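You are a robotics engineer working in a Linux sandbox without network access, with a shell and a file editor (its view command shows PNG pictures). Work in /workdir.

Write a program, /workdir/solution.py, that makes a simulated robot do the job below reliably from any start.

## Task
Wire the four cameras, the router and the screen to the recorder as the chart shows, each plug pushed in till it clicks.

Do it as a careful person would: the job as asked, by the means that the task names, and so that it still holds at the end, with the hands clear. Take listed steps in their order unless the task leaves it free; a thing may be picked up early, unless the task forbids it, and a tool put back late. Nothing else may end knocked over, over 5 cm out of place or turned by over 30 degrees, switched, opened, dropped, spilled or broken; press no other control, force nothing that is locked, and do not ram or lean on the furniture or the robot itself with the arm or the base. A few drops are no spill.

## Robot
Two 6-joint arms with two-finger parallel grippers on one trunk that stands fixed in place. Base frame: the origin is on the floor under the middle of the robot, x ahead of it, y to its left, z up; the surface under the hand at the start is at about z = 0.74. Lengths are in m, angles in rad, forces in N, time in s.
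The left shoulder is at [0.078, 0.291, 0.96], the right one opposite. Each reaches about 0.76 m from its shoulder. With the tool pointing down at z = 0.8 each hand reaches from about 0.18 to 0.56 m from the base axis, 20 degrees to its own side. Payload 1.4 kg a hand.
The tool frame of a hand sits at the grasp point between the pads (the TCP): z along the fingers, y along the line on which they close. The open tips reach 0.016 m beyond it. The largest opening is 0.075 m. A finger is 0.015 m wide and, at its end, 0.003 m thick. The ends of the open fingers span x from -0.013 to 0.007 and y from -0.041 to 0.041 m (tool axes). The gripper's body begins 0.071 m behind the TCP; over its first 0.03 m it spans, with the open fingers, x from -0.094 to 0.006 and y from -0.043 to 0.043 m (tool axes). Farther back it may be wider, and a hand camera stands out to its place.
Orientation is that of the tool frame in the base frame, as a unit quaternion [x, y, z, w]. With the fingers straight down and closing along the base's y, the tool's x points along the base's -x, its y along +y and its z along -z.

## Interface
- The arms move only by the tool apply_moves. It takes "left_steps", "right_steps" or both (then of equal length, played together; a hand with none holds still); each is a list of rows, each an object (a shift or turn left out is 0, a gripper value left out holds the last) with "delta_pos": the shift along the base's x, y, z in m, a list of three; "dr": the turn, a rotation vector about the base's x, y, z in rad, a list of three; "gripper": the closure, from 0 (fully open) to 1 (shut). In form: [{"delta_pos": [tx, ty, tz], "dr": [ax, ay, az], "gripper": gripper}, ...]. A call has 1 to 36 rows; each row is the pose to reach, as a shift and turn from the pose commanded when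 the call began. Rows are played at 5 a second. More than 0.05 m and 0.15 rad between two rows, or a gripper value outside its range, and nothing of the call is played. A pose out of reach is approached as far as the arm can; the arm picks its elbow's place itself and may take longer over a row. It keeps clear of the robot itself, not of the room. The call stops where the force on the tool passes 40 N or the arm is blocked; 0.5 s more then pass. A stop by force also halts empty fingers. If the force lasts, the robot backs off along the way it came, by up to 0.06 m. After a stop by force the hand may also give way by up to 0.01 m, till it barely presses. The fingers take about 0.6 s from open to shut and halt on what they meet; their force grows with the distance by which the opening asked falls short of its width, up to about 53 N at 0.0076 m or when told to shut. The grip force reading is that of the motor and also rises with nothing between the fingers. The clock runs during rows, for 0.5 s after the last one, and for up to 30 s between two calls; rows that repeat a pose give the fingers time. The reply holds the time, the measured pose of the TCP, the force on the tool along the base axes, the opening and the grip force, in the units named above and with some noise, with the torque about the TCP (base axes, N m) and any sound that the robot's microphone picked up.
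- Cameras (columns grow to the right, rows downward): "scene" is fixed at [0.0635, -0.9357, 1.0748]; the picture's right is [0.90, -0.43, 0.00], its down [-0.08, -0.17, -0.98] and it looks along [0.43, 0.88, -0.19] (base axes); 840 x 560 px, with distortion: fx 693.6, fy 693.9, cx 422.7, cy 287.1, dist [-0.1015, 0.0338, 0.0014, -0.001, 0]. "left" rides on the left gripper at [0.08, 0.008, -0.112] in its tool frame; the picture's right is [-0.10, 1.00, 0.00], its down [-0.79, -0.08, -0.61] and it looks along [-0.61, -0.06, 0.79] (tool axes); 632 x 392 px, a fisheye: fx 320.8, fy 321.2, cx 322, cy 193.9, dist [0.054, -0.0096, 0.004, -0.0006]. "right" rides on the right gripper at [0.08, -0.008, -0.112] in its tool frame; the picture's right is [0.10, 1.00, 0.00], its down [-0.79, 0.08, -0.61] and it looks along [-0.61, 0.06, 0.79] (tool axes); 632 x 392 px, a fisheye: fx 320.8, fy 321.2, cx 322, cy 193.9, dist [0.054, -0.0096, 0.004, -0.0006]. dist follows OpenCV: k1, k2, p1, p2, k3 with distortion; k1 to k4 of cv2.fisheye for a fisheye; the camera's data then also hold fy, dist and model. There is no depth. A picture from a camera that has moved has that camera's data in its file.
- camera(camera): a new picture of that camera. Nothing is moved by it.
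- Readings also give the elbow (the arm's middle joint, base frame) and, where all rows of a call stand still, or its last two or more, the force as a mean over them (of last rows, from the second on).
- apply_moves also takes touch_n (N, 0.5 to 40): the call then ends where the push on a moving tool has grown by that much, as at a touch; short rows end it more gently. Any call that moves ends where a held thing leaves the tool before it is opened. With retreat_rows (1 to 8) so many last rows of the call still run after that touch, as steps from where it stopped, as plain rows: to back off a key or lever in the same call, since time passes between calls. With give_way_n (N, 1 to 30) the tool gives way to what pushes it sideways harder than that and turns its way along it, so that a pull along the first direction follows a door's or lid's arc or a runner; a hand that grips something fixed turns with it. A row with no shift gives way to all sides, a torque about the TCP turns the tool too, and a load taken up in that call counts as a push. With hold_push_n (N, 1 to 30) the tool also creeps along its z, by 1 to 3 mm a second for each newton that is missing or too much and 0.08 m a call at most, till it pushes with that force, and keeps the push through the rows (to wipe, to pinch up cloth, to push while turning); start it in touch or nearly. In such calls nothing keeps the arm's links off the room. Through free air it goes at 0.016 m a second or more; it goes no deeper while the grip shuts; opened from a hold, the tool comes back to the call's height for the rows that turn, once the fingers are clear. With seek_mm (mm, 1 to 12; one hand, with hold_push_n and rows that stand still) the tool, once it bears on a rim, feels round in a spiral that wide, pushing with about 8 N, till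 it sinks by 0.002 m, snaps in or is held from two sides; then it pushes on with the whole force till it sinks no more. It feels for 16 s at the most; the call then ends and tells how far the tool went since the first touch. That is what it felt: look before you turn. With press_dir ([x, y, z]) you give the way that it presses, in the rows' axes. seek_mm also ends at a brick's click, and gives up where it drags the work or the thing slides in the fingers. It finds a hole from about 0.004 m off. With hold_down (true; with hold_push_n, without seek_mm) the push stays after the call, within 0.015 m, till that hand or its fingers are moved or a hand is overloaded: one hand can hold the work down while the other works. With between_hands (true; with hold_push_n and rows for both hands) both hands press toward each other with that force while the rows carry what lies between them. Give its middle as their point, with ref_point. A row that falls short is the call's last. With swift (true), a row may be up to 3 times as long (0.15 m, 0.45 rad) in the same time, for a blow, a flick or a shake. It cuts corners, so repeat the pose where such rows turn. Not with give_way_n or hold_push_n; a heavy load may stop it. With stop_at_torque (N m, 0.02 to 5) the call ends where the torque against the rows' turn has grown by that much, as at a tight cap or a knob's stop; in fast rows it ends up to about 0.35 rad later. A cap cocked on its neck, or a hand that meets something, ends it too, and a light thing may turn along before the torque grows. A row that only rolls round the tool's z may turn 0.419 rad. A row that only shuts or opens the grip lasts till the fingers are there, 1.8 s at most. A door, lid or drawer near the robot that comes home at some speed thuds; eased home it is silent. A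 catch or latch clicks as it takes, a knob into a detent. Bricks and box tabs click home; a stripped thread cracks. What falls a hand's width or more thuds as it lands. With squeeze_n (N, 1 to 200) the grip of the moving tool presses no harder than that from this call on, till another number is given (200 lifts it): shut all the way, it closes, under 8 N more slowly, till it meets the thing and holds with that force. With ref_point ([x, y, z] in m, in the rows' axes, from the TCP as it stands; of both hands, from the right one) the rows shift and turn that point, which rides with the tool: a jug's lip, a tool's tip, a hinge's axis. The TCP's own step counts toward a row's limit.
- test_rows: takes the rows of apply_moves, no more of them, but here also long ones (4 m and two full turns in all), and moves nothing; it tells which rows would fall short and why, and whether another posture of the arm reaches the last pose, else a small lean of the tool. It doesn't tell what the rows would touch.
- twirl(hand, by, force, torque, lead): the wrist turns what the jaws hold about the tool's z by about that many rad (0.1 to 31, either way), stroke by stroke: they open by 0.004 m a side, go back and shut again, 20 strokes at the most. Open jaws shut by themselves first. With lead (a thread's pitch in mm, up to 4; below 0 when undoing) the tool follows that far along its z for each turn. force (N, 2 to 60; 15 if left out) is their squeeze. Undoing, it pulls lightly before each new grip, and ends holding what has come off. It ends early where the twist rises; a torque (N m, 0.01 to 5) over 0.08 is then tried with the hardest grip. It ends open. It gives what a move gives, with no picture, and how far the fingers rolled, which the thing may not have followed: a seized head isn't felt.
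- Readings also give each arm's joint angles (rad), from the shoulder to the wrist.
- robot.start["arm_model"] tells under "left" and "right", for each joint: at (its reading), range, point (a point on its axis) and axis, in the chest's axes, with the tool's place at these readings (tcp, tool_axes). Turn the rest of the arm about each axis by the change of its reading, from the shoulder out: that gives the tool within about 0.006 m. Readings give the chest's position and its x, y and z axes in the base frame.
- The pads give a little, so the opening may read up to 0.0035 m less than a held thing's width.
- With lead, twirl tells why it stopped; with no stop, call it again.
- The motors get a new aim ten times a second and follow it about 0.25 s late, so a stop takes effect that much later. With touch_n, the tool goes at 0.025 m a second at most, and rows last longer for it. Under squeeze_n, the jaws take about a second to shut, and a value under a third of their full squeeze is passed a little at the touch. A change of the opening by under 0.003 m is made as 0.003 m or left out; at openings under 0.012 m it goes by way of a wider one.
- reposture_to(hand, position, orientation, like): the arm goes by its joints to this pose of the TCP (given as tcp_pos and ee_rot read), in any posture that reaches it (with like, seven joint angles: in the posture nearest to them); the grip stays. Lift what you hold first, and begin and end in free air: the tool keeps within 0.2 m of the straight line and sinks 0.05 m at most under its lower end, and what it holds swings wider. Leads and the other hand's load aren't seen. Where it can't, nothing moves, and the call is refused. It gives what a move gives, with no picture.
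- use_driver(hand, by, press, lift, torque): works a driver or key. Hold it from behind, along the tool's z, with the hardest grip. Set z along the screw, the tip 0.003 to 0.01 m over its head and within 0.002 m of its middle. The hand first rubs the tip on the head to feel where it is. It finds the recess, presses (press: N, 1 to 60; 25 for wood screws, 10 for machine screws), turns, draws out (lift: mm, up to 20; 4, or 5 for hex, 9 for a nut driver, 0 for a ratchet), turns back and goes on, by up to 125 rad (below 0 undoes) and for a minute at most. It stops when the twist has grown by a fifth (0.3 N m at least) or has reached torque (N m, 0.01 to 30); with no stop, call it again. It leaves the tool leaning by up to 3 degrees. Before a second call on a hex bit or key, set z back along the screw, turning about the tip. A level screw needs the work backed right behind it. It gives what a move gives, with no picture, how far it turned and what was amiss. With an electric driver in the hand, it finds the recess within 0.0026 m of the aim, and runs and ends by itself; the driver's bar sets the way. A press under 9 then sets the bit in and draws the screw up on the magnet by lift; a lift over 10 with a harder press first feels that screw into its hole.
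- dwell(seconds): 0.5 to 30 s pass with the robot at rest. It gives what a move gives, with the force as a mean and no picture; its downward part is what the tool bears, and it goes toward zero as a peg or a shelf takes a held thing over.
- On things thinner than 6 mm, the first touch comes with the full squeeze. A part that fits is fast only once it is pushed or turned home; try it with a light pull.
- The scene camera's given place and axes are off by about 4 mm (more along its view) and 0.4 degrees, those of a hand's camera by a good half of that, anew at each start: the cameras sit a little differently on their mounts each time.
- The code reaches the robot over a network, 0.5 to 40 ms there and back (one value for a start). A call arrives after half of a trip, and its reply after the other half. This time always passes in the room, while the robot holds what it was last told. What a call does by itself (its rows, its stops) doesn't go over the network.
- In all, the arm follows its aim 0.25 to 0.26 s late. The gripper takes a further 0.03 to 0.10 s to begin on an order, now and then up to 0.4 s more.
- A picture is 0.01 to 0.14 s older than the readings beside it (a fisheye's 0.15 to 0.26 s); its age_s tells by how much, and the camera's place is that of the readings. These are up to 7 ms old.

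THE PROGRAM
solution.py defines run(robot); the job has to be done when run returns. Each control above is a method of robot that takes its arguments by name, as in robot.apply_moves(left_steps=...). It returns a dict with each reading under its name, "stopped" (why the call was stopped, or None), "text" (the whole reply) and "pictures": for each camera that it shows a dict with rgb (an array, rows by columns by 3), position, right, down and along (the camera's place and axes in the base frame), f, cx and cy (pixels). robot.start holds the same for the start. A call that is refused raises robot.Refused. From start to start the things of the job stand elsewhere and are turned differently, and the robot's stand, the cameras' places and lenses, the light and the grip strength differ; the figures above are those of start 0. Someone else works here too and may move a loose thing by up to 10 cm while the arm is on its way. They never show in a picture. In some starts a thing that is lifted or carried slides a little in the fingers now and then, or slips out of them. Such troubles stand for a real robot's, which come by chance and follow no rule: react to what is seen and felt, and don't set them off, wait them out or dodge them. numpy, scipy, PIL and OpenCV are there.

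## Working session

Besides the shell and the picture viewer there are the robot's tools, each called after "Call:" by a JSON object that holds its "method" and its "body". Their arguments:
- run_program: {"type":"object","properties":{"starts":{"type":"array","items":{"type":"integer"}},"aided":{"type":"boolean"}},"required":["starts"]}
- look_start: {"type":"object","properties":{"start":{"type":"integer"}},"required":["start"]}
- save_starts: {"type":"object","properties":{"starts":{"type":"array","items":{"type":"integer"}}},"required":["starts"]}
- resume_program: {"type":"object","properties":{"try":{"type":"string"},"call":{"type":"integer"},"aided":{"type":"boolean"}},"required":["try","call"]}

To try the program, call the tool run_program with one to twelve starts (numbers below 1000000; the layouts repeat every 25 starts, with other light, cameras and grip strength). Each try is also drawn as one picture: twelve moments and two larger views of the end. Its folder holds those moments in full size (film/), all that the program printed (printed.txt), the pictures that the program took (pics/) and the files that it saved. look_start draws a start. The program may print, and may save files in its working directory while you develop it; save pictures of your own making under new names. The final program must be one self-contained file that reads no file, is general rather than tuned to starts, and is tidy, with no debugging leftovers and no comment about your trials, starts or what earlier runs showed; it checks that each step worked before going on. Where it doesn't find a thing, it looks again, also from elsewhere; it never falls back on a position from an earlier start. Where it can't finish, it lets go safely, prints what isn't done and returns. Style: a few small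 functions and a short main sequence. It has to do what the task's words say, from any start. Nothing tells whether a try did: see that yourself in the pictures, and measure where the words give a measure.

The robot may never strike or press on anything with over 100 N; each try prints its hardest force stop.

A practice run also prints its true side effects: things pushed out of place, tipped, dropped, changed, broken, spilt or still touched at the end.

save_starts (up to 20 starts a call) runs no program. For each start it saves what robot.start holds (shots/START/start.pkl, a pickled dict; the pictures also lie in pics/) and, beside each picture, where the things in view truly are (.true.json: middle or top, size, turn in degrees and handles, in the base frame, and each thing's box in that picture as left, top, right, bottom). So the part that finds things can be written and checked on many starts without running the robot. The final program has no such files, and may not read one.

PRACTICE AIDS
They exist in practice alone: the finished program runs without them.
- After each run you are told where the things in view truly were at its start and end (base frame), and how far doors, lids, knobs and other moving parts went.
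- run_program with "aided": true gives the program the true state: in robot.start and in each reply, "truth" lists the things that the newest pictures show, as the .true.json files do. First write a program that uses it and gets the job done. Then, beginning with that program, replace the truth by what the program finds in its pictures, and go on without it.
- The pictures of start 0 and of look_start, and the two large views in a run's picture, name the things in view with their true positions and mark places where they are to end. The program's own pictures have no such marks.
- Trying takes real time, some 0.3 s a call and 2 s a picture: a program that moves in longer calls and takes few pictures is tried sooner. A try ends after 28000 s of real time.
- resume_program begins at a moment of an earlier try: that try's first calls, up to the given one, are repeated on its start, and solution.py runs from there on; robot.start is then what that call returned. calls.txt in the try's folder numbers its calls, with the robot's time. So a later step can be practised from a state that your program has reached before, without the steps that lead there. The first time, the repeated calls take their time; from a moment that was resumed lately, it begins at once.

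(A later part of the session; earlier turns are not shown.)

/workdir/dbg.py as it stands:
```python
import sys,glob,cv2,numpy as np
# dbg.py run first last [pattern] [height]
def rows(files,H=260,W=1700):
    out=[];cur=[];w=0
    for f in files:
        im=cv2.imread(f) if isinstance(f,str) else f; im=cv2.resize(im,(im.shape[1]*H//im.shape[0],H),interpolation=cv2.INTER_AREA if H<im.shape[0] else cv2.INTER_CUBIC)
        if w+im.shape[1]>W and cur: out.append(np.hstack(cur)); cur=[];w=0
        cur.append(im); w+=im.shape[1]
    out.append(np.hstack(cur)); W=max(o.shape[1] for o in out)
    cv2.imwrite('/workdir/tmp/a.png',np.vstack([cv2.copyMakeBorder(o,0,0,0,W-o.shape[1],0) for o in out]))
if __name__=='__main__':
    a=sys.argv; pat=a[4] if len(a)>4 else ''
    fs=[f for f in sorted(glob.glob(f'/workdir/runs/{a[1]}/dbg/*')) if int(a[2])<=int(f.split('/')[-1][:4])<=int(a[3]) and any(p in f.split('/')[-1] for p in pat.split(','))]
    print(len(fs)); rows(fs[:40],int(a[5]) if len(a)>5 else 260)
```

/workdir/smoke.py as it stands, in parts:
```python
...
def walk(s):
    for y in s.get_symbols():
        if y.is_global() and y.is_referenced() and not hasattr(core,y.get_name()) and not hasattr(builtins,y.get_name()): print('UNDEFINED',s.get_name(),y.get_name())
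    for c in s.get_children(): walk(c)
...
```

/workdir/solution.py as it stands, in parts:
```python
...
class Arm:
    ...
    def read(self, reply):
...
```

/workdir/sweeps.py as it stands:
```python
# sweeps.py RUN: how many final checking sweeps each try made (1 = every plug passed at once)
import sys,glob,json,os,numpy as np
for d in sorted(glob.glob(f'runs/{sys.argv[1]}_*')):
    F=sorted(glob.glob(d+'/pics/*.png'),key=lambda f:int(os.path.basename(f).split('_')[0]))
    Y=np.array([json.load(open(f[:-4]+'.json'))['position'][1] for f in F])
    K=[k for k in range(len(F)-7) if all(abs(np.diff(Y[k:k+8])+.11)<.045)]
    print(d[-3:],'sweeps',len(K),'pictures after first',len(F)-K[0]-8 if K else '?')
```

Call:
{"method": "run_program", "body": {"starts": [275,278,279,280,284,286,287,289,291,293,294,296]}}

```text
start 275: the program ran to its end; ended at 1288 s after 836 calls; force stops 0; side effects: none; picture: runs/059_start275/film.png
truly, at the start (base frame, m): blue lead middle [0.384, 0.187, 0.744]; blue plug middle [0.29, 0.068, 0.746], turned 152.0 degrees; blue plug middle [0.319, 0.052, 0.747], turned 147.0 degrees; yellow lead middle [0.401, -0.243, 0.743]; yellow plug middle [0.384, -0.092, 0.746], turned 0.0 degrees; yellow plug middle [0.424, -0.094, 0.746], turned -2.0 degrees; green lead middle [0.215, -0.191, 0.73]; green plug middle [0.288, -0.061, 0.747], turned -37.0 degrees; green plug middle [0.319, -0.085, 0.746], turned -38.0 degrees; red lead middle [0.4, 0.15, 0.745]; red plug middle [0.375, 0.003, 0.746], turned 179.0 degrees; red plug middle [0.414, -0.002, 0.746], turned 179.0 degrees; white lead middle [0.503, 0.187, 0.744]; white plug middle [0.455, 0.048, 0.746], turned 163.0 degrees; white plug middle [0.493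, 0.036, 0.746], turned 163.0 degrees; black lead middle [0.462, -0.288, 0.744]
truly, at the end (base frame, m): blue lead middle [0.416, 0.14, 0.767]; blue plug middle [0.536, 0.029, 0.785], turned -91.0 degrees; blue plug middle [0.536, 0.249, 0.785], turned -88.0 degrees; yellow lead middle [0.452, 0.158, 0.78]; yellow plug middle [0.536, -0.017, 0.785], turned -91.0 degrees; yellow plug middle [0.536, 0.324, 0.785], turned -88.0 degrees; green lead middle [0.426, -0.245, 0.764]; green plug middle [0.536, -0.064, 0.785], turned -89.0 degrees; green plug middle [0.536, -0.425, 0.785], turned -92.0 degrees; red lead middle [0.4, -0.23, 0.769]; red plug middle [0.536, -0.109, 0.785], turned 90.0 degrees; red plug middle [0.536, -0.35, 0.785], turned 89.0 degrees; white lead middle [0.396, 0.149, 0.762]; white plug middle [0.536, 0.074, 0.785], turned -89.0 degrees; white plug middle [0.536, 0.161, 0.785], turned -89.0 degrees; black lead middle [0.392, -0.188, 0.757]
yellow lead to 2: another cord runs over the plug
red lead to JETTY: a cord holds the plug back

start 278: the program ran to its end; ended at 1578 s after 1041 calls; force stops 0; side effects: none; picture: runs/059_start278/film.png
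truly, at the start (base frame, m): blue lead middle [0.34, 0.044, 0.743]; blue plug middle [0.285, -0.097, 0.746], turned 166.0 degrees; blue plug middle [0.324, -0.106, 0.746], turned 166.0 degrees; yellow lead middle [0.404, -0.393, 0.743]; yellow plug middle [0.384, -0.244, 0.746], turned 0.0 degrees; yellow plug middle [0.424, -0.244, 0.746], turned 0.0 degrees; green lead middle [0.305, -0.455, 0.743]; green plug middle [0.296, -0.305, 0.746], turned -4.0 degrees; green plug middle [0.336, -0.307, 0.746], turned -4.0 degrees; red lead middle [0.408, 0.02, 0.744]; red plug middle [0.369, -0.125, 0.746], turned 173.0 degrees; red plug middle [0.409, -0.132, 0.746], turned 174.0 degrees; white lead middle [0.457, 0.052, 0.744]; white plug middle [0.484, -0.094, 0.746], turned -165.0 degrees; white plug middle [0.514, -0.089, 0.746], turned -165.0 degrees; black lead middle [0.5, -0.462, 0.743]
truly, at the end (base frame, m): blue lead middle [0.406, -0.021, 0.759]; blue plug middle [0.536, -0.121, 0.785], turned -90.0 degrees; blue plug middle [0.536, 0.1, 0.785], turned -89.0 degrees; yellow lead middle [0.432, 0.004, 0.773]; yellow plug middle [0.536, -0.167, 0.785], turned -91.0 degrees; yellow plug middle [0.536, 0.174, 0.785], turned -88.0 degrees; green lead middle [0.458, -0.376, 0.774]; green plug middle [0.536, -0.214, 0.785], turned 92.0 degrees; green plug middle [0.536, -0.574, 0.785], turned -92.0 degrees; red lead middle [0.4, -0.383, 0.764]; red plug middle [0.536, -0.5, 0.785], turned -91.0 degrees; red plug middle [0.536, -0.259, 0.785], turned -91.0 degrees; white lead middle [0.392, -0.023, 0.757]; white plug middle [0.536, -0.075, 0.785], turned -91.0 degrees; white plug middle [0.536, 0.012, 0.785], turned -90.0 degrees; black lead middle [0.394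, -0.374, 0.761]
green lead to 3: the way to the plug is barred
green lead to 3: the fingers did not close on the lead alone
green lead to 3: the fingers did not close on the lead alone

start 279: the program ran to its end; ended at 1049 s after 692 calls; force stops 0; side effects: none; picture: runs/059_start279/film.png
truly, at the start (base frame, m): blue lead middle [0.346, 0.153, 0.744]; blue plug middle [0.254, 0.035, 0.746], turned 155.0 degrees; blue plug middle [0.281, 0.017, 0.747], turned 147.0 degrees; yellow lead middle [0.371, -0.301, 0.743]; yellow plug middle [0.332, -0.157, 0.746], turned 6.0 degrees; yellow plug middle [0.373, -0.149, 0.746], turned 3.0 degrees; green lead middle [0.302, -0.29, 0.743]; green plug middle [0.245, -0.147, 0.746], turned 19.0 degrees; green plug middle [0.282, -0.144, 0.746], turned 15.0 degrees; red lead middle [0.356, 0.112, 0.745]; red plug middle [0.334, -0.036, 0.746], turned -180.0 degrees; red plug middle [0.374, -0.039, 0.746], turned 178.0 degrees; white lead middle [0.461, 0.129, 0.744]; white plug middle [0.423, -0.011, 0.746], turned 163.0 degrees; white plug middle [0.461, -0.023, 0.746], turned 163.0 degrees; black lead middle [0.446, -0.371, 0.743]
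truly, at the end (base frame, m): blue lead middle [0.371, 0.063, 0.765]; blue plug middle [0.486, -0.021, 0.785], turned -90.0 degrees; blue plug middle [0.486, 0.199, 0.785], turned -88.0 degrees; yellow lead middle [0.369, 0.103, 0.767]; yellow plug middle [0.486, 0.274, 0.785], turned -88.0 degrees; yellow plug middle [0.486, -0.067, 0.785], turned -91.0 degrees; green lead middle [0.377, -0.295, 0.762]; green plug middle [0.486, -0.113, 0.785], turned -89.0 degrees; green plug middle [0.486, -0.475, 0.785], turned -91.0 degrees; red lead middle [0.351, -0.276, 0.77]; red plug middle [0.486, -0.4, 0.785], turned -91.0 degrees; red plug middle [0.486, -0.159, 0.785], turned -90.0 degrees; white lead middle [0.348, 0.078, 0.761]; white plug middle [0.486, 0.025, 0.785], turned -92.0 degrees; white plug middle [0.486, 0.112, 0.785], turned -89.0 degrees; black lead middle [0.342, -0.242, 0.757]

start 280: the program ran to its end; ended at 1126 s after 748 calls; force stops 0; side effects: none; picture: runs/059_start280/film.png
truly, at the start (base frame, m): blue lead middle [0.355, 0.103, 0.743]; blue plug middle [0.273, -0.024, 0.746], turned 155.0 degrees; blue plug middle [0.309, -0.041, 0.746], turned 155.0 degrees; yellow lead middle [0.404, -0.293, 0.743]; yellow plug middle [0.384, -0.144, 0.746], turned 0.0 degrees; yellow plug middle [0.424, -0.144, 0.746], turned 0.0 degrees; green lead middle [0.347, -0.366, 0.743]; green plug middle [0.288, -0.227, 0.746], turned 16.0 degrees; green plug middle [0.326, -0.216, 0.746], turned 16.0 degrees; red lead middle [0.496, 0.203, 0.743]; red plug middle [0.477, 0.053, 0.746], turned -180.0 degrees; red plug middle [0.517, 0.054, 0.746], turned -180.0 degrees; white lead middle [0.512, 0.109, 0.745]; white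 plug middle [0.467, -0.027, 0.746], turned 157.0 degrees; white plug middle [0.504, -0.043, 0.746], turned 157.0 degrees; black lead middle [0.488, -0.324, 0.743]
truly, at the end (base frame, m): blue lead middle [0.407, 0.063, 0.762]; blue plug middle [0.536, -0.021, 0.785], turned -90.0 degrees; blue plug middle [0.536, 0.199, 0.785], turned -88.0 degrees; yellow lead middle [0.44, 0.105, 0.771]; yellow plug middle [0.536, -0.067, 0.785], turned -90.0 degrees; yellow plug middle [0.536, 0.274, 0.785], turned -89.0 degrees; green lead middle [0.425, -0.296, 0.763]; green plug middle [0.536, -0.114, 0.785], turned -88.0 degrees; green plug middle [0.536, -0.475, 0.785], turned -91.0 degrees; red lead middle [0.421, -0.291, 0.786]; red plug middle [0.536, -0.4, 0.785], turned -90.0 degrees; red plug middle [0.536, -0.159, 0.785], turned 89.0 degrees; white lead middle [0.392, 0.055, 0.758]; white plug middle [0.536, 0.025, 0.785], turned -90.0 degrees; white plug middle [0.536, 0.112, 0.785], turned -90.0 degrees; black lead middle [0.392, -0.231, 0.757]
green lead to 3: another cord runs over the plug

start 284: the program ran to its end; ended at 1089 s after 719 calls; force stops 0; side effects: none; picture: runs/059_start284/film.png
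truly, at the start (base frame, m): blue lead middle [0.356, 0.192, 0.743]; blue plug middle [0.304, 0.05, 0.746], turned 167.0 degrees; blue plug middle [0.343, 0.042, 0.746], turned 167.0 degrees; yellow lead middle [0.4, -0.244, 0.743]; yellow plug middle [0.384, -0.093, 0.746], turned 1.0 degrees; yellow plug middle [0.424, -0.097, 0.746], turned -2.0 degrees; green lead middle [0.279, -0.3, 0.743]; green plug middle [0.306, -0.151, 0.746], turned -18.0 degrees; green plug middle [0.344, -0.164, 0.746], turned -18.0 degrees; red lead middle [0.417, 0.163, 0.743]; red plug middle [0.384, 0.016, 0.746], turned 175.0 degrees; red plug middle [0.424, 0.012, 0.746], turned 175.0 degrees; white lead middle [0.503, 0.137, 0.743]; white plug middle [0.472, -0.006, 0.746], turned 166.0 degrees; white plug middle [0.511, -0.015, 0.746], turned 166.0 degrees; black lead middle [0.467, -0.244, 0.743]
truly, at the end (base frame, m): blue lead middle [0.399, 0.138, 0.76]; blue plug middle [0.536, 0.029, 0.785], turned -91.0 degrees; blue plug middle [0.536, 0.249, 0.785], turned -89.0 degrees; yellow lead middle [0.42, 0.155, 0.765]; yellow plug middle [0.536, 0.324, 0.785], turned -89.0 degrees; yellow plug middle [0.536, -0.017, 0.785], turned -91.0 degrees; green lead middle [0.424, -0.239, 0.766]; green plug middle [0.536, -0.064, 0.785], turned -89.0 degrees; green plug middle [0.536, -0.425, 0.785], turned -92.0 degrees; red lead middle [0.4, -0.232, 0.765]; red plug middle [0.536, -0.35, 0.785], turned -90.0 degrees; red plug middle [0.536, -0.109, 0.785], turned -90.0 degrees; white lead middle [0.398, 0.088, 0.76]; white plug middle [0.536, 0.075, 0.785], turned -90.0 degrees; white plug middle [0.536, 0.161, 0.785], turned -88.0 degrees; black lead middle [0.391, -0.199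, 0.758]
yellow lead to YARD: the plug is not where it was seen

start 286: the program ran to its end; ended at 1173 s after 778 calls; force stops 0; side effects: none; picture: runs/059_start286/film.png
truly, at the start (base frame, m): blue lead middle [0.313, 0.198, 0.743]; blue plug middle [0.268, 0.054, 0.746], turned 170.0 degrees; blue plug middle [0.307, 0.047, 0.746], turned 170.0 degrees; yellow lead middle [0.36, -0.293, 0.744]; yellow plug middle [0.334, -0.144, 0.746], turned 0.0 degrees; yellow plug middle [0.374, -0.144, 0.746], turned 1.0 degrees; green lead middle [0.288, -0.206, 0.743]; green plug middle [0.228, -0.077, 0.746], turned 32.0 degrees; green plug middle [0.262, -0.055, 0.746], turned 32.0 degrees; red lead middle [0.323, 0.089, 0.744]; red plug middle [0.315, -0.06, 0.746], turned -175.0 degrees; red plug middle [0.355, -0.057, 0.746], turned -175.0 degrees; white lead middle [0.422, 0.118, 0.743]; white plug middle [0.392, -0.03, 0.746], turned 176.0 degrees; white plug middle [0.432, -0.032, 0.746], turned 176.0 degrees; black lead middle [0.417, -0.317, 0.744]
truly, at the end (base frame, m): blue lead middle [0.354, 0.08, 0.764]; blue plug middle [0.486, -0.021, 0.785], turned -91.0 degrees; blue plug middle [0.486, 0.199, 0.784], turned -89.0 degrees; yellow lead middle [0.368, 0.096, 0.769]; yellow plug middle [0.486, 0.274, 0.785], turned -89.0 degrees; yellow plug middle [0.486, -0.067, 0.785], turned -90.0 degrees; green lead middle [0.384, -0.29, 0.761]; green plug middle [0.486, -0.114, 0.785], turned -89.0 degrees; green plug middle [0.486, -0.475, 0.785], turned -92.0 degrees; red lead middle [0.349, -0.283, 0.762]; red plug middle [0.486, -0.4, 0.785], turned -91.0 degrees; red plug middle [0.486, -0.159, 0.785], turned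 -90.0 degrees; white lead middle [0.352, 0.113, 0.761]; white plug middle [0.486, 0.025, 0.785], turned -91.0 degrees; white plug middle [0.486, 0.112, 0.785], turned -89.0 degrees; black lead middle [0.34, -0.251, 0.76]

start 287: the program ran to its end; ended at 1007 s after 674 calls; force stops 0; side effects: none; picture: runs/059_start287/film.png
truly, at the start (base frame, m): blue lead middle [0.366, 0.29, 0.744]; blue plug middle [0.27, 0.171, 0.746], turned 147.0 degrees; blue plug middle [0.301, 0.157, 0.746], turned 149.0 degrees; yellow lead middle [0.354, -0.193, 0.743]; yellow plug middle [0.334, -0.044, 0.746], turned 0.0 degrees; yellow plug middle [0.374, -0.044, 0.746], turned 0.0 degrees; green lead middle [0.221, -0.25, 0.743]; green plug middle [0.239, -0.101, 0.746], turned -14.0 degrees; green plug middle [0.278, -0.111, 0.746], turned -14.0 degrees; red lead middle [0.407, 0.186, 0.745]; red plug middle [0.326, 0.063, 0.746], turned 161.0 degrees; red plug middle [0.373, 0.033, 0.746], turned 161.0 degrees; white lead middle [0.431, 0.221, 0.745]; white plug middle [0.418, 0.073, 0.747], turned -173.0 degrees; white plug middle [0.459, 0.071, 0.746], turned 180.0 degrees; black lead middle [0.438, -0.169, 0.743]
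truly, at the end (base frame, m): blue lead middle [0.359, 0.182, 0.761]; blue plug middle [0.486, 0.079, 0.785], turned -91.0 degrees; blue plug middle [0.486, 0.299, 0.785], turned -88.0 degrees; yellow lead middle [0.391, 0.204, 0.767]; yellow plug middle [0.486, 0.033, 0.785], turned -91.0 degrees; yellow plug middle [0.486, 0.374, 0.785], turned -88.0 degrees; green lead middle [0.375, -0.19, 0.763]; green plug middle [0.486, -0.013, 0.785], turned -89.0 degrees; green plug middle [0.486, -0.374, 0.785], turned -92.0 degrees; red lead middle [0.352, -0.169, 0.762]; red plug middle [0.486, -0.3, 0.785], turned -90.0 degrees; red plug middle [0.486, -0.059, 0.785], turned -90.0 degrees; white lead middle [0.346, 0.144, 0.759]; white plug middle [0.486, 0.125, 0.785], turned -89.0 degrees; white plug middle [0.486, 0.211, 0.785], turned -89.0 degrees; black lead middle [0.344, -0.132, 0.757]

start 289: the program ran to its end; ended at 1119 s after 737 calls; force stops 0; side effects: none; picture: runs/059_start289/film.png
truly, at the start (base frame, m): blue lead middle [0.3, 0.118, 0.743]; blue plug middle [0.304, -0.033, 0.746], turned -171.0 degrees; blue plug middle [0.344, -0.027, 0.746], turned -171.0 degrees; yellow lead middle [0.404, -0.293, 0.743]; yellow plug middle [0.384, -0.144, 0.746], turned 0.0 degrees; yellow plug middle [0.424, -0.144, 0.746], turned 0.0 degrees; green lead middle [0.239, -0.28, 0.741]; green plug middle [0.266, -0.131, 0.746], turned -18.0 degrees; green plug middle [0.304, -0.144, 0.746], turned -18.0 degrees; red lead middle [0.416, 0.14, 0.744]; red plug middle [0.383, -0.012, 0.746], turned 174.0 degrees; red plug middle [0.423, -0.007, 0.746], turned -179.0 degrees; white lead middle [0.47, 0.198, 0.744]; white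 plug middle [0.468, 0.047, 0.746], turned -176.0 degrees; white plug middle [0.507, 0.052, 0.746], turned -172.0 degrees; black lead middle [0.485, -0.338, 0.743]
truly, at the end (base frame, m): blue lead middle [0.4, 0.083, 0.76]; blue plug middle [0.536, -0.021, 0.785], turned -90.0 degrees; blue plug middle [0.536, 0.2, 0.785], turned -89.0 degrees; yellow lead middle [0.444, 0.104, 0.769]; yellow plug middle [0.536, -0.067, 0.785], turned -91.0 degrees; yellow plug middle [0.536, 0.274, 0.785], turned -88.0 degrees; green lead middle [0.425, -0.293, 0.764]; green plug middle [0.536, -0.114, 0.785], turned -89.0 degrees; green plug middle [0.535, -0.474, 0.785], turned -92.0 degrees; red lead middle [0.416, -0.283, 0.764]; red plug middle [0.536, -0.159, 0.785], turned -90.0 degrees; red plug middle [0.536, -0.4, 0.785], turned -91.0 degrees; white lead middle [0.396, 0.097, 0.757]; white plug middle [0.536, 0.025, 0.785], turned -91.0 degrees; white plug middle [0.536, 0.112, 0.785], turned -90.0 degrees; black lead middle [0.392, -0.233, 0.757]
yellow lead to 2: the fingers did not close on the lead alone

start 291: the program ran to its end; ended at 1530 s after 988 calls; force stops 0; side effects: none; picture: runs/059_start291/film.png
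truly, at the start (base frame, m): blue lead middle [0.406, 0.018, 0.746]; blue plug middle [0.302, -0.09, 0.746], turned 148.0 degrees; blue plug middle [0.336, -0.111, 0.746], turned 148.0 degrees; yellow lead middle [0.498, -0.424, 0.744]; yellow plug middle [0.482, -0.274, 0.746], turned -2.0 degrees; yellow plug middle [0.522, -0.275, 0.746], turned -2.0 degrees; green lead middle [0.363, -0.335, 0.743]; green plug middle [0.366, -0.184, 0.746], turned -8.0 degrees; green plug middle [0.405, -0.19, 0.746], turned -8.0 degrees; red lead middle [0.338, 0.137, 0.743]; red plug middle [0.373, -0.01, 0.746], turned -159.0 degrees; red plug middle [0.41, 0.004, 0.746], turned -159.0 degrees; white lead middle [0.467, 0.037, 0.743]; white plug middle [0.403, -0.094, 0.746], turned 152.0 degrees; white plug middle [0.438, -0.113, 0.746], turned 152.0 degrees; black lead middle [0.487, -0.341, 0.743]
truly, at the end (base frame, m): blue lead middle [0.477, 0.05, 0.774]; blue plug middle [0.536, -0.071, 0.785], turned -90.0 degrees; blue plug middle [0.536, 0.15, 0.785], turned -91.0 degrees; yellow lead middle [0.423, 0.049, 0.769]; yellow plug middle [0.536, -0.118, 0.785], turned 90.0 degrees; yellow plug middle [0.536, 0.224, 0.785], turned 92.0 degrees; green lead middle [0.427, -0.34, 0.76]; green plug middle [0.536, -0.164, 0.785], turned -89.0 degrees; green plug middle [0.536, -0.525, 0.785], turned -92.0 degrees; red lead middle [0.424, -0.319, 0.766]; red plug middle [0.536, -0.45, 0.785], turned -90.0 degrees; red plug middle [0.536, -0.209, 0.785], turned -90.0 degrees; white lead middle [0.423, 0.058, 0.76]; white plug middle [0.536, -0.025, 0.785], turned -91.0 degrees; white plug middle [0.536, 0.061, 0.785], turned -89.0 degrees; black lead middle [0.418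, -0.28, 0.761]
black lead to MONITOR: another cord runs over the plug
yellow lead to YARD: the lead slipped out of the fingers
yellow lead to YARD: its middle is not in sight
yellow lead to YARD: its middle is not in sight
yellow lead to YARD: its middle is not in sight
yellow lead to YARD: its middle is not in sight
yellow lead to YARD: the hand is caught

start 293: the program ran to its end; ended at 1131 s after 765 calls; force stops 0; side effects: none; picture: runs/059_start293/film.png
truly, at the start (base frame, m): blue lead middle [0.25, 0.15, 0.742]; blue plug middle [0.292, 0.005, 0.746], turned -156.0 degrees; blue plug middle [0.329, 0.022, 0.746], turned -156.0 degrees; yellow lead middle [0.404, -0.243, 0.743]; yellow plug middle [0.384, -0.094, 0.746], turned 0.0 degrees; yellow plug middle [0.424, -0.094, 0.746], turned 0.0 degrees; green lead middle [0.284, -0.266, 0.743]; green plug middle [0.3, -0.116, 0.746], turned -14.0 degrees; green plug middle [0.338, -0.125, 0.746], turned -14.0 degrees; red lead middle [0.446, 0.222, 0.743]; red plug middle [0.37, 0.093, 0.746], turned 162.0 degrees; red plug middle [0.416, 0.07, 0.747], turned 162.0 degrees; white lead middle [0.455, 0.139, 0.744]; white plug middle [0.431, -0.011, 0.746], turned -179.0 degrees; white plug middle [0.471, -0.01, 0.746], turned 178.0 degrees; black lead middle [0.497, -0.272, 0.743]
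truly, at the end (base frame, m): blue lead middle [0.4, 0.129, 0.761]; blue plug middle [0.536, 0.029, 0.785], turned -90.0 degrees; blue plug middle [0.536, 0.249, 0.785], turned -89.0 degrees; yellow lead middle [0.42, 0.153, 0.762]; yellow plug middle [0.537, 0.325, 0.785], turned -89.0 degrees; yellow plug middle [0.536, -0.017, 0.785], turned -90.0 degrees; green lead middle [0.425, -0.245, 0.763]; green plug middle [0.536, -0.064, 0.785], turned -89.0 degrees; green plug middle [0.536, -0.424, 0.785], turned -92.0 degrees; red lead middle [0.419, -0.237, 0.788]; red plug middle [0.536, -0.35, 0.785], turned -91.0 degrees; red plug middle [0.536, -0.109, 0.785], turned 90.0 degrees; white lead middle [0.421, 0.161, 0.76]; white plug middle [0.536, 0.075, 0.785], turned -91.0 degrees; white plug middle [0.536, 0.161, 0.785], turned -88.0 degrees; black lead middle [0.393, -0.187, 0.756]

start 294: the program ran to its end; ended at 1261 s after 820 calls; force stops 0; side effects: none; picture: runs/059_start294/film.png
truly, at the start (base frame, m): blue lead middle [0.329, 0.114, 0.743]; blue plug middle [0.311, -0.035, 0.746], turned 179.0 degrees; blue plug middle [0.341, -0.036, 0.746], turned -179.0 degrees; yellow lead middle [0.417, -0.422, 0.743]; yellow plug middle [0.375, -0.277, 0.746], turned 9.0 degrees; yellow plug middle [0.415, -0.271, 0.746], turned 9.0 degrees; green lead middle [0.294, -0.31, 0.743]; green plug middle [0.312, -0.161, 0.746], turned -15.0 degrees; green plug middle [0.35, -0.171, 0.746], turned -15.0 degrees; red lead middle [0.384, 0.123, 0.744]; red plug middle [0.395, -0.028, 0.746], turned -168.0 degrees; red plug middle [0.433, -0.018, 0.746], turned -165.0 degrees; white lead middle [0.482, 0.112, 0.743]; white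 plug middle [0.479, -0.039, 0.746], turned -174.0 degrees; white plug middle [0.519, -0.034, 0.746], turned -174.0 degrees; black lead middle [0.47, -0.317, 0.743]
truly, at the end (base frame, m): blue lead middle [0.4, 0.036, 0.76]; blue plug middle [0.536, -0.071, 0.785], turned -90.0 degrees; blue plug middle [0.536, 0.149, 0.785], turned -89.0 degrees; yellow lead middle [0.42, 0.052, 0.766]; yellow plug middle [0.536, 0.224, 0.785], turned -89.0 degrees; yellow plug middle [0.536, -0.117, 0.785], turned -90.0 degrees; green lead middle [0.424, -0.333, 0.768]; green plug middle [0.536, -0.164, 0.785], turned -89.0 degrees; green plug middle [0.536, -0.524, 0.785], turned -92.0 degrees; red lead middle [0.404, -0.325, 0.771]; red plug middle [0.536, -0.209, 0.785], turned 89.0 degrees; red plug middle [0.536, -0.45, 0.785], turned -92.0 degrees; white lead middle [0.397, 0.049, 0.757]; white plug middle [0.536, -0.025, 0.785], turned -91.0 degrees; white plug middle [0.536, 0.062, 0.785], turned -89.0 degrees; black lead middle [0.431, -0.25, 0.767]
red lead to 4: the fingers did not close on the lead alone

start 296: the program ran to its end; ended at 1114 s after 739 calls; force stops 0; side effects: none; picture: runs/059_start296/film.png
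truly, at the start (base frame, m): blue lead middle [0.301, 0.116, 0.743]; blue plug middle [0.3, -0.036, 0.746], turned 176.0 degrees; blue plug middle [0.341, -0.027, 0.746], turned -173.0 degrees; yellow lead middle [0.402, -0.328, 0.743]; yellow plug middle [0.382, -0.179, 0.746], turned 0.0 degrees; yellow plug middle [0.422, -0.179, 0.746], turned 0.0 degrees; green lead middle [0.264, -0.275, 0.743]; green plug middle [0.261, -0.124, 0.746], turned -6.0 degrees; green plug middle [0.301, -0.129, 0.746], turned -6.0 degrees; red lead middle [0.406, 0.167, 0.743]; red plug middle [0.377, 0.019, 0.746], turned 177.0 degrees; red plug middle [0.416, 0.017, 0.746], turned 179.0 degrees; white lead middle [0.493, 0.166, 0.743]; white plug middle [0.461, 0.018, 0.746], turned 175.0 degrees; white plug middle [0.501, 0.015, 0.746], turned 175.0 degrees; black lead middle [0.504, -0.368, 0.743]
truly, at the end (base frame, m): blue lead middle [0.399, 0.081, 0.762]; blue plug middle [0.536, -0.021, 0.785], turned -90.0 degrees; blue plug middle [0.536, 0.199, 0.785], turned -89.0 degrees; yellow lead middle [0.418, 0.09, 0.768]; yellow plug middle [0.536, 0.274, 0.785], turned -88.0 degrees; yellow plug middle [0.536, -0.067, 0.785], turned -89.0 degrees; green lead middle [0.426, -0.294, 0.764]; green plug middle [0.536, -0.114, 0.785], turned -89.0 degrees; green plug middle [0.536, -0.475, 0.785], turned -91.0 degrees; red lead middle [0.42, -0.29, 0.763]; red plug middle [0.536, -0.159, 0.785], turned -90.0 degrees; red plug middle [0.536, -0.4, 0.785], turned -91.0 degrees; white lead middle [0.391, 0.064, 0.76]; white plug middle [0.536, 0.025, 0.785], turned -90.0 degrees; white plug middle [0.536, 0.112, 0.785], turned -89.0 degrees; black lead middle [0.394, -0.229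, 0.757]
yellow lead to YARD: the fingers did not close on the lead alone
```

```bash
cd /workdir; python3 sweeps.py 059; grep -l "not done" runs/059_*/printed.txt; python3 seat.py 059; cmp solution.py runs/059_start275/solution.py && echo "solution.py is the tested one"; grep -n -i "print(\|trial\|debug\|start [0-9]" solution.py; python3 - <<'EOF'
import ast,re
s=open('/workdir/solution.py').read()
print('unused:',[n.name for n in ast.walk(ast.parse(s)) if isinstance(n,(ast.FunctionDef,ast.ClassDef)) and not n.name.startswith('__') and len(re.findall(r'\b'+n.name+r'\b',s))<2])
EOF
```

```text
275 sweeps 1 pictures after first 0
278 sweeps 1 pictures after first 0
279 sweeps 1 pictures after first 0
280 sweeps 1 pictures after first 0
284 sweeps 1 pictures after first 0
286 sweeps 1 pictures after first 0
287 sweeps 1 pictures after first 0
289 sweeps 1 pictures after first 0
291 sweeps 1 pictures after first 0
293 sweeps 1 pictures after first 0
294 sweeps 1 pictures after first 0
296 sweeps 1 pictures after first 0
275 GAT -0.1 1 0.2 YAR 0.3 2 -0.0 POR -0.2 3 -0.3 JET -0.2 4 0.2 ROU 1.0(0.14) NET 0.3 MON 0.0(0.00) SCR 1.5(0.04)
278 GAT -0.8 1 -0.2 YAR -1.5 2 -0.2 POR -1.6 3 0.1 JET -0.5 4 -0.4 ROU 0.0(0.00) NET 0.1 MON -0.8(0.15) SCR 1.7(0.07)
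279 GAT -0.5 1 0.4 YAR 0.3 2 -0.1 POR -1.0 3 0.0 JET -0.1 4 -0.2 ROU 0.0(0.00) NET 0.2 MON 0.0(0.00) SCR 1.7(0.04)
280 GAT 0.3 1 0.1 YAR -0.5 2 -0.2 POR -2.7 3 0.0 JET -0.7 4 0.4 ROU 0.0(0.00) NET 0.1 MON 0.9(0.17) SCR 0.6(0.19)
284 GAT -0.4 1 0.4 YAR 0.1 2 -0.1 POR -0.9 3 -0.2 JET -0.3 4 -0.4 ROU 0.0(0.00) NET 0.5 MON 0.0(0.00) SCR 2.0(0.05)
286 GAT -0.1 1 0.3 YAR 0.3 2 -0.2 POR 0.1 3 -0.2 JET -0.3 4 -0.0 ROU 0.0(0.00) NET 0.1 MON 0.0(0.00) SCR 1.9(0.04)
287 GAT -0.4 1 0.1 YAR -0.3 2 -0.2 POR -2.1 3 -0.4 JET -0.5 4 -0.2 ROU 0.0(0.00) NET 0.1 MON -0.6(0.27) SCR 0.0(0.23)
289 GAT -0.6 1 0.4 YAR -0.3 2 0.0 POR -1.2 3 0.2 JET -0.9 4 0.1 ROU 0.0(0.00) NET 0.1 MON -0.0(0.11) SCR 2.0(0.14)
291 GAT -1.1 1 0.1 YAR -0.9(0.30) 2 0.0(0.24) POR -1.0 3 0.1 JET -0.5(0.25) 4 0.0 ROU 0.0(0.00) NET 0.1 MON -0.4(0.27) SCR -0.5
293 GAT -0.3 1 0.1 YAR -0.0 2 -0.1 POR -1.6 3 -0.1 JET -0.4 4 -0.1 ROU 0.0(0.00) NET 0.1 MON -1.4(0.14) SCR -0.7(0.22)
294 GAT -0.3 1 0.4 YAR 1.0(0.06) 2 -0.3 POR -0.5 3 0.0 JET -0.1 4 -0.3 ROU 0.0(0.00) NET 0.4 MON -0.4 SCR -0.3(0.32)
296 GAT -0.4 1 0.1 YAR 0.7 2 0.0 POR -0.8 3 -0.3 JET -0.1 4 -0.4 ROU 0.0(0.00) NET 0.1 MON 0.0(0.00) SCR 1.8(0.04)
solution.py is the tested one
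433:        trials = []
437:            trials.append((match_marks(view, (220, 50), 1), distance))
438:        first, self.state[self.BENCH.start] = max(trials, key=lambda trial: len(trial[0][0]))
598:            trial = about.nudged(s)
599:            return np.concatenate([((view.pixels(trial(points)) - found) * out).sum(axis=1)
2013:        print(f"{job.colour} lead to {job.socket}: {setback}")
2094:        print(f"not done: no plug is home in {socket}")
unused: []
```

View /workdir/tmp/a.png

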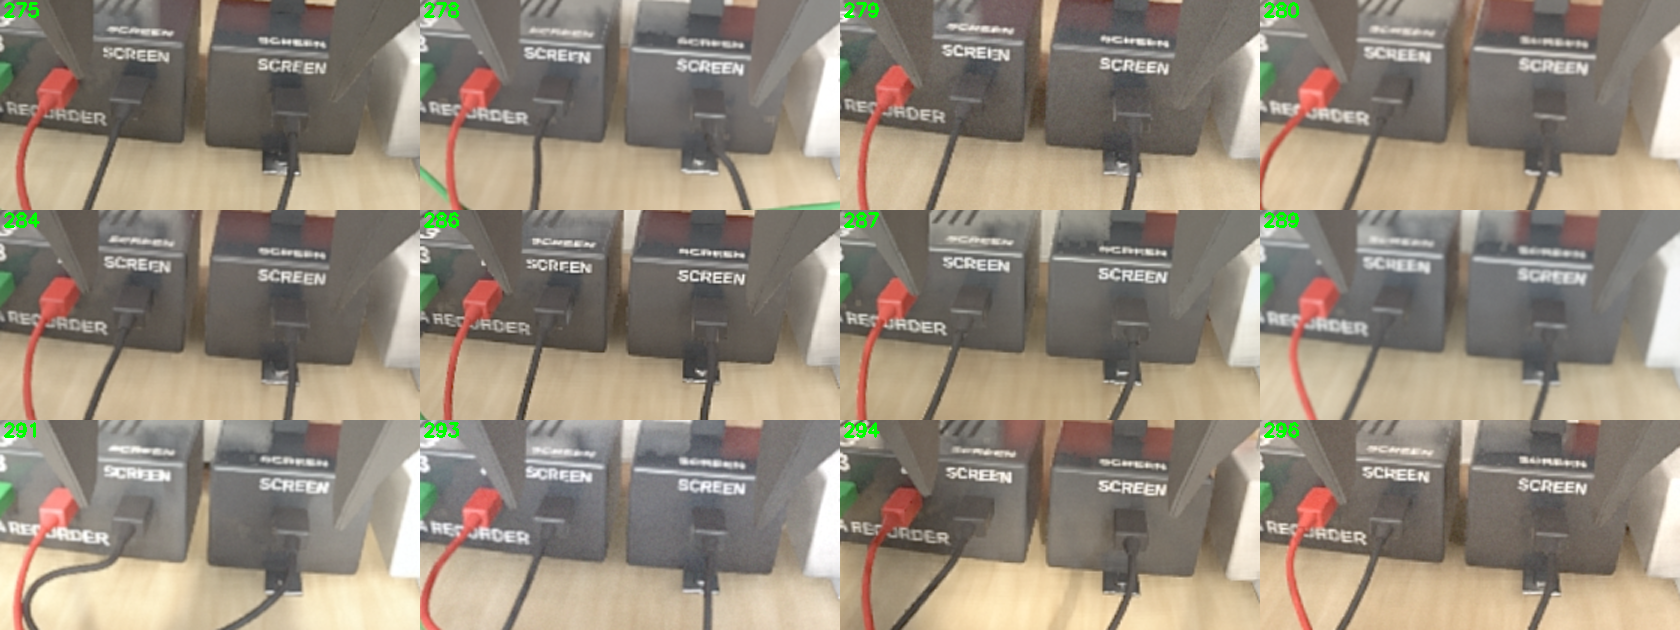

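View /workdir/runs/059_start291/film.png

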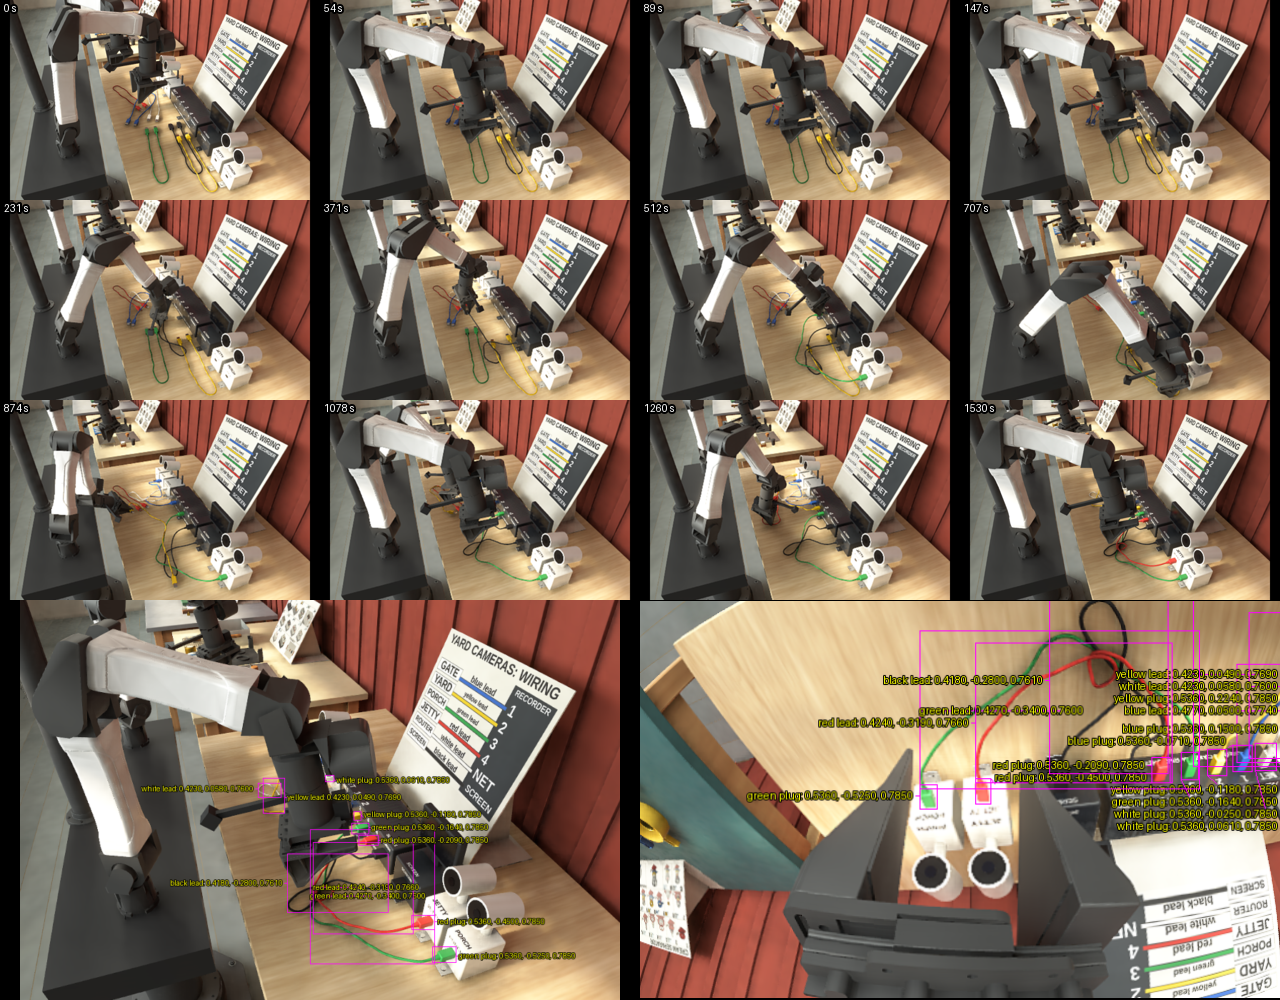

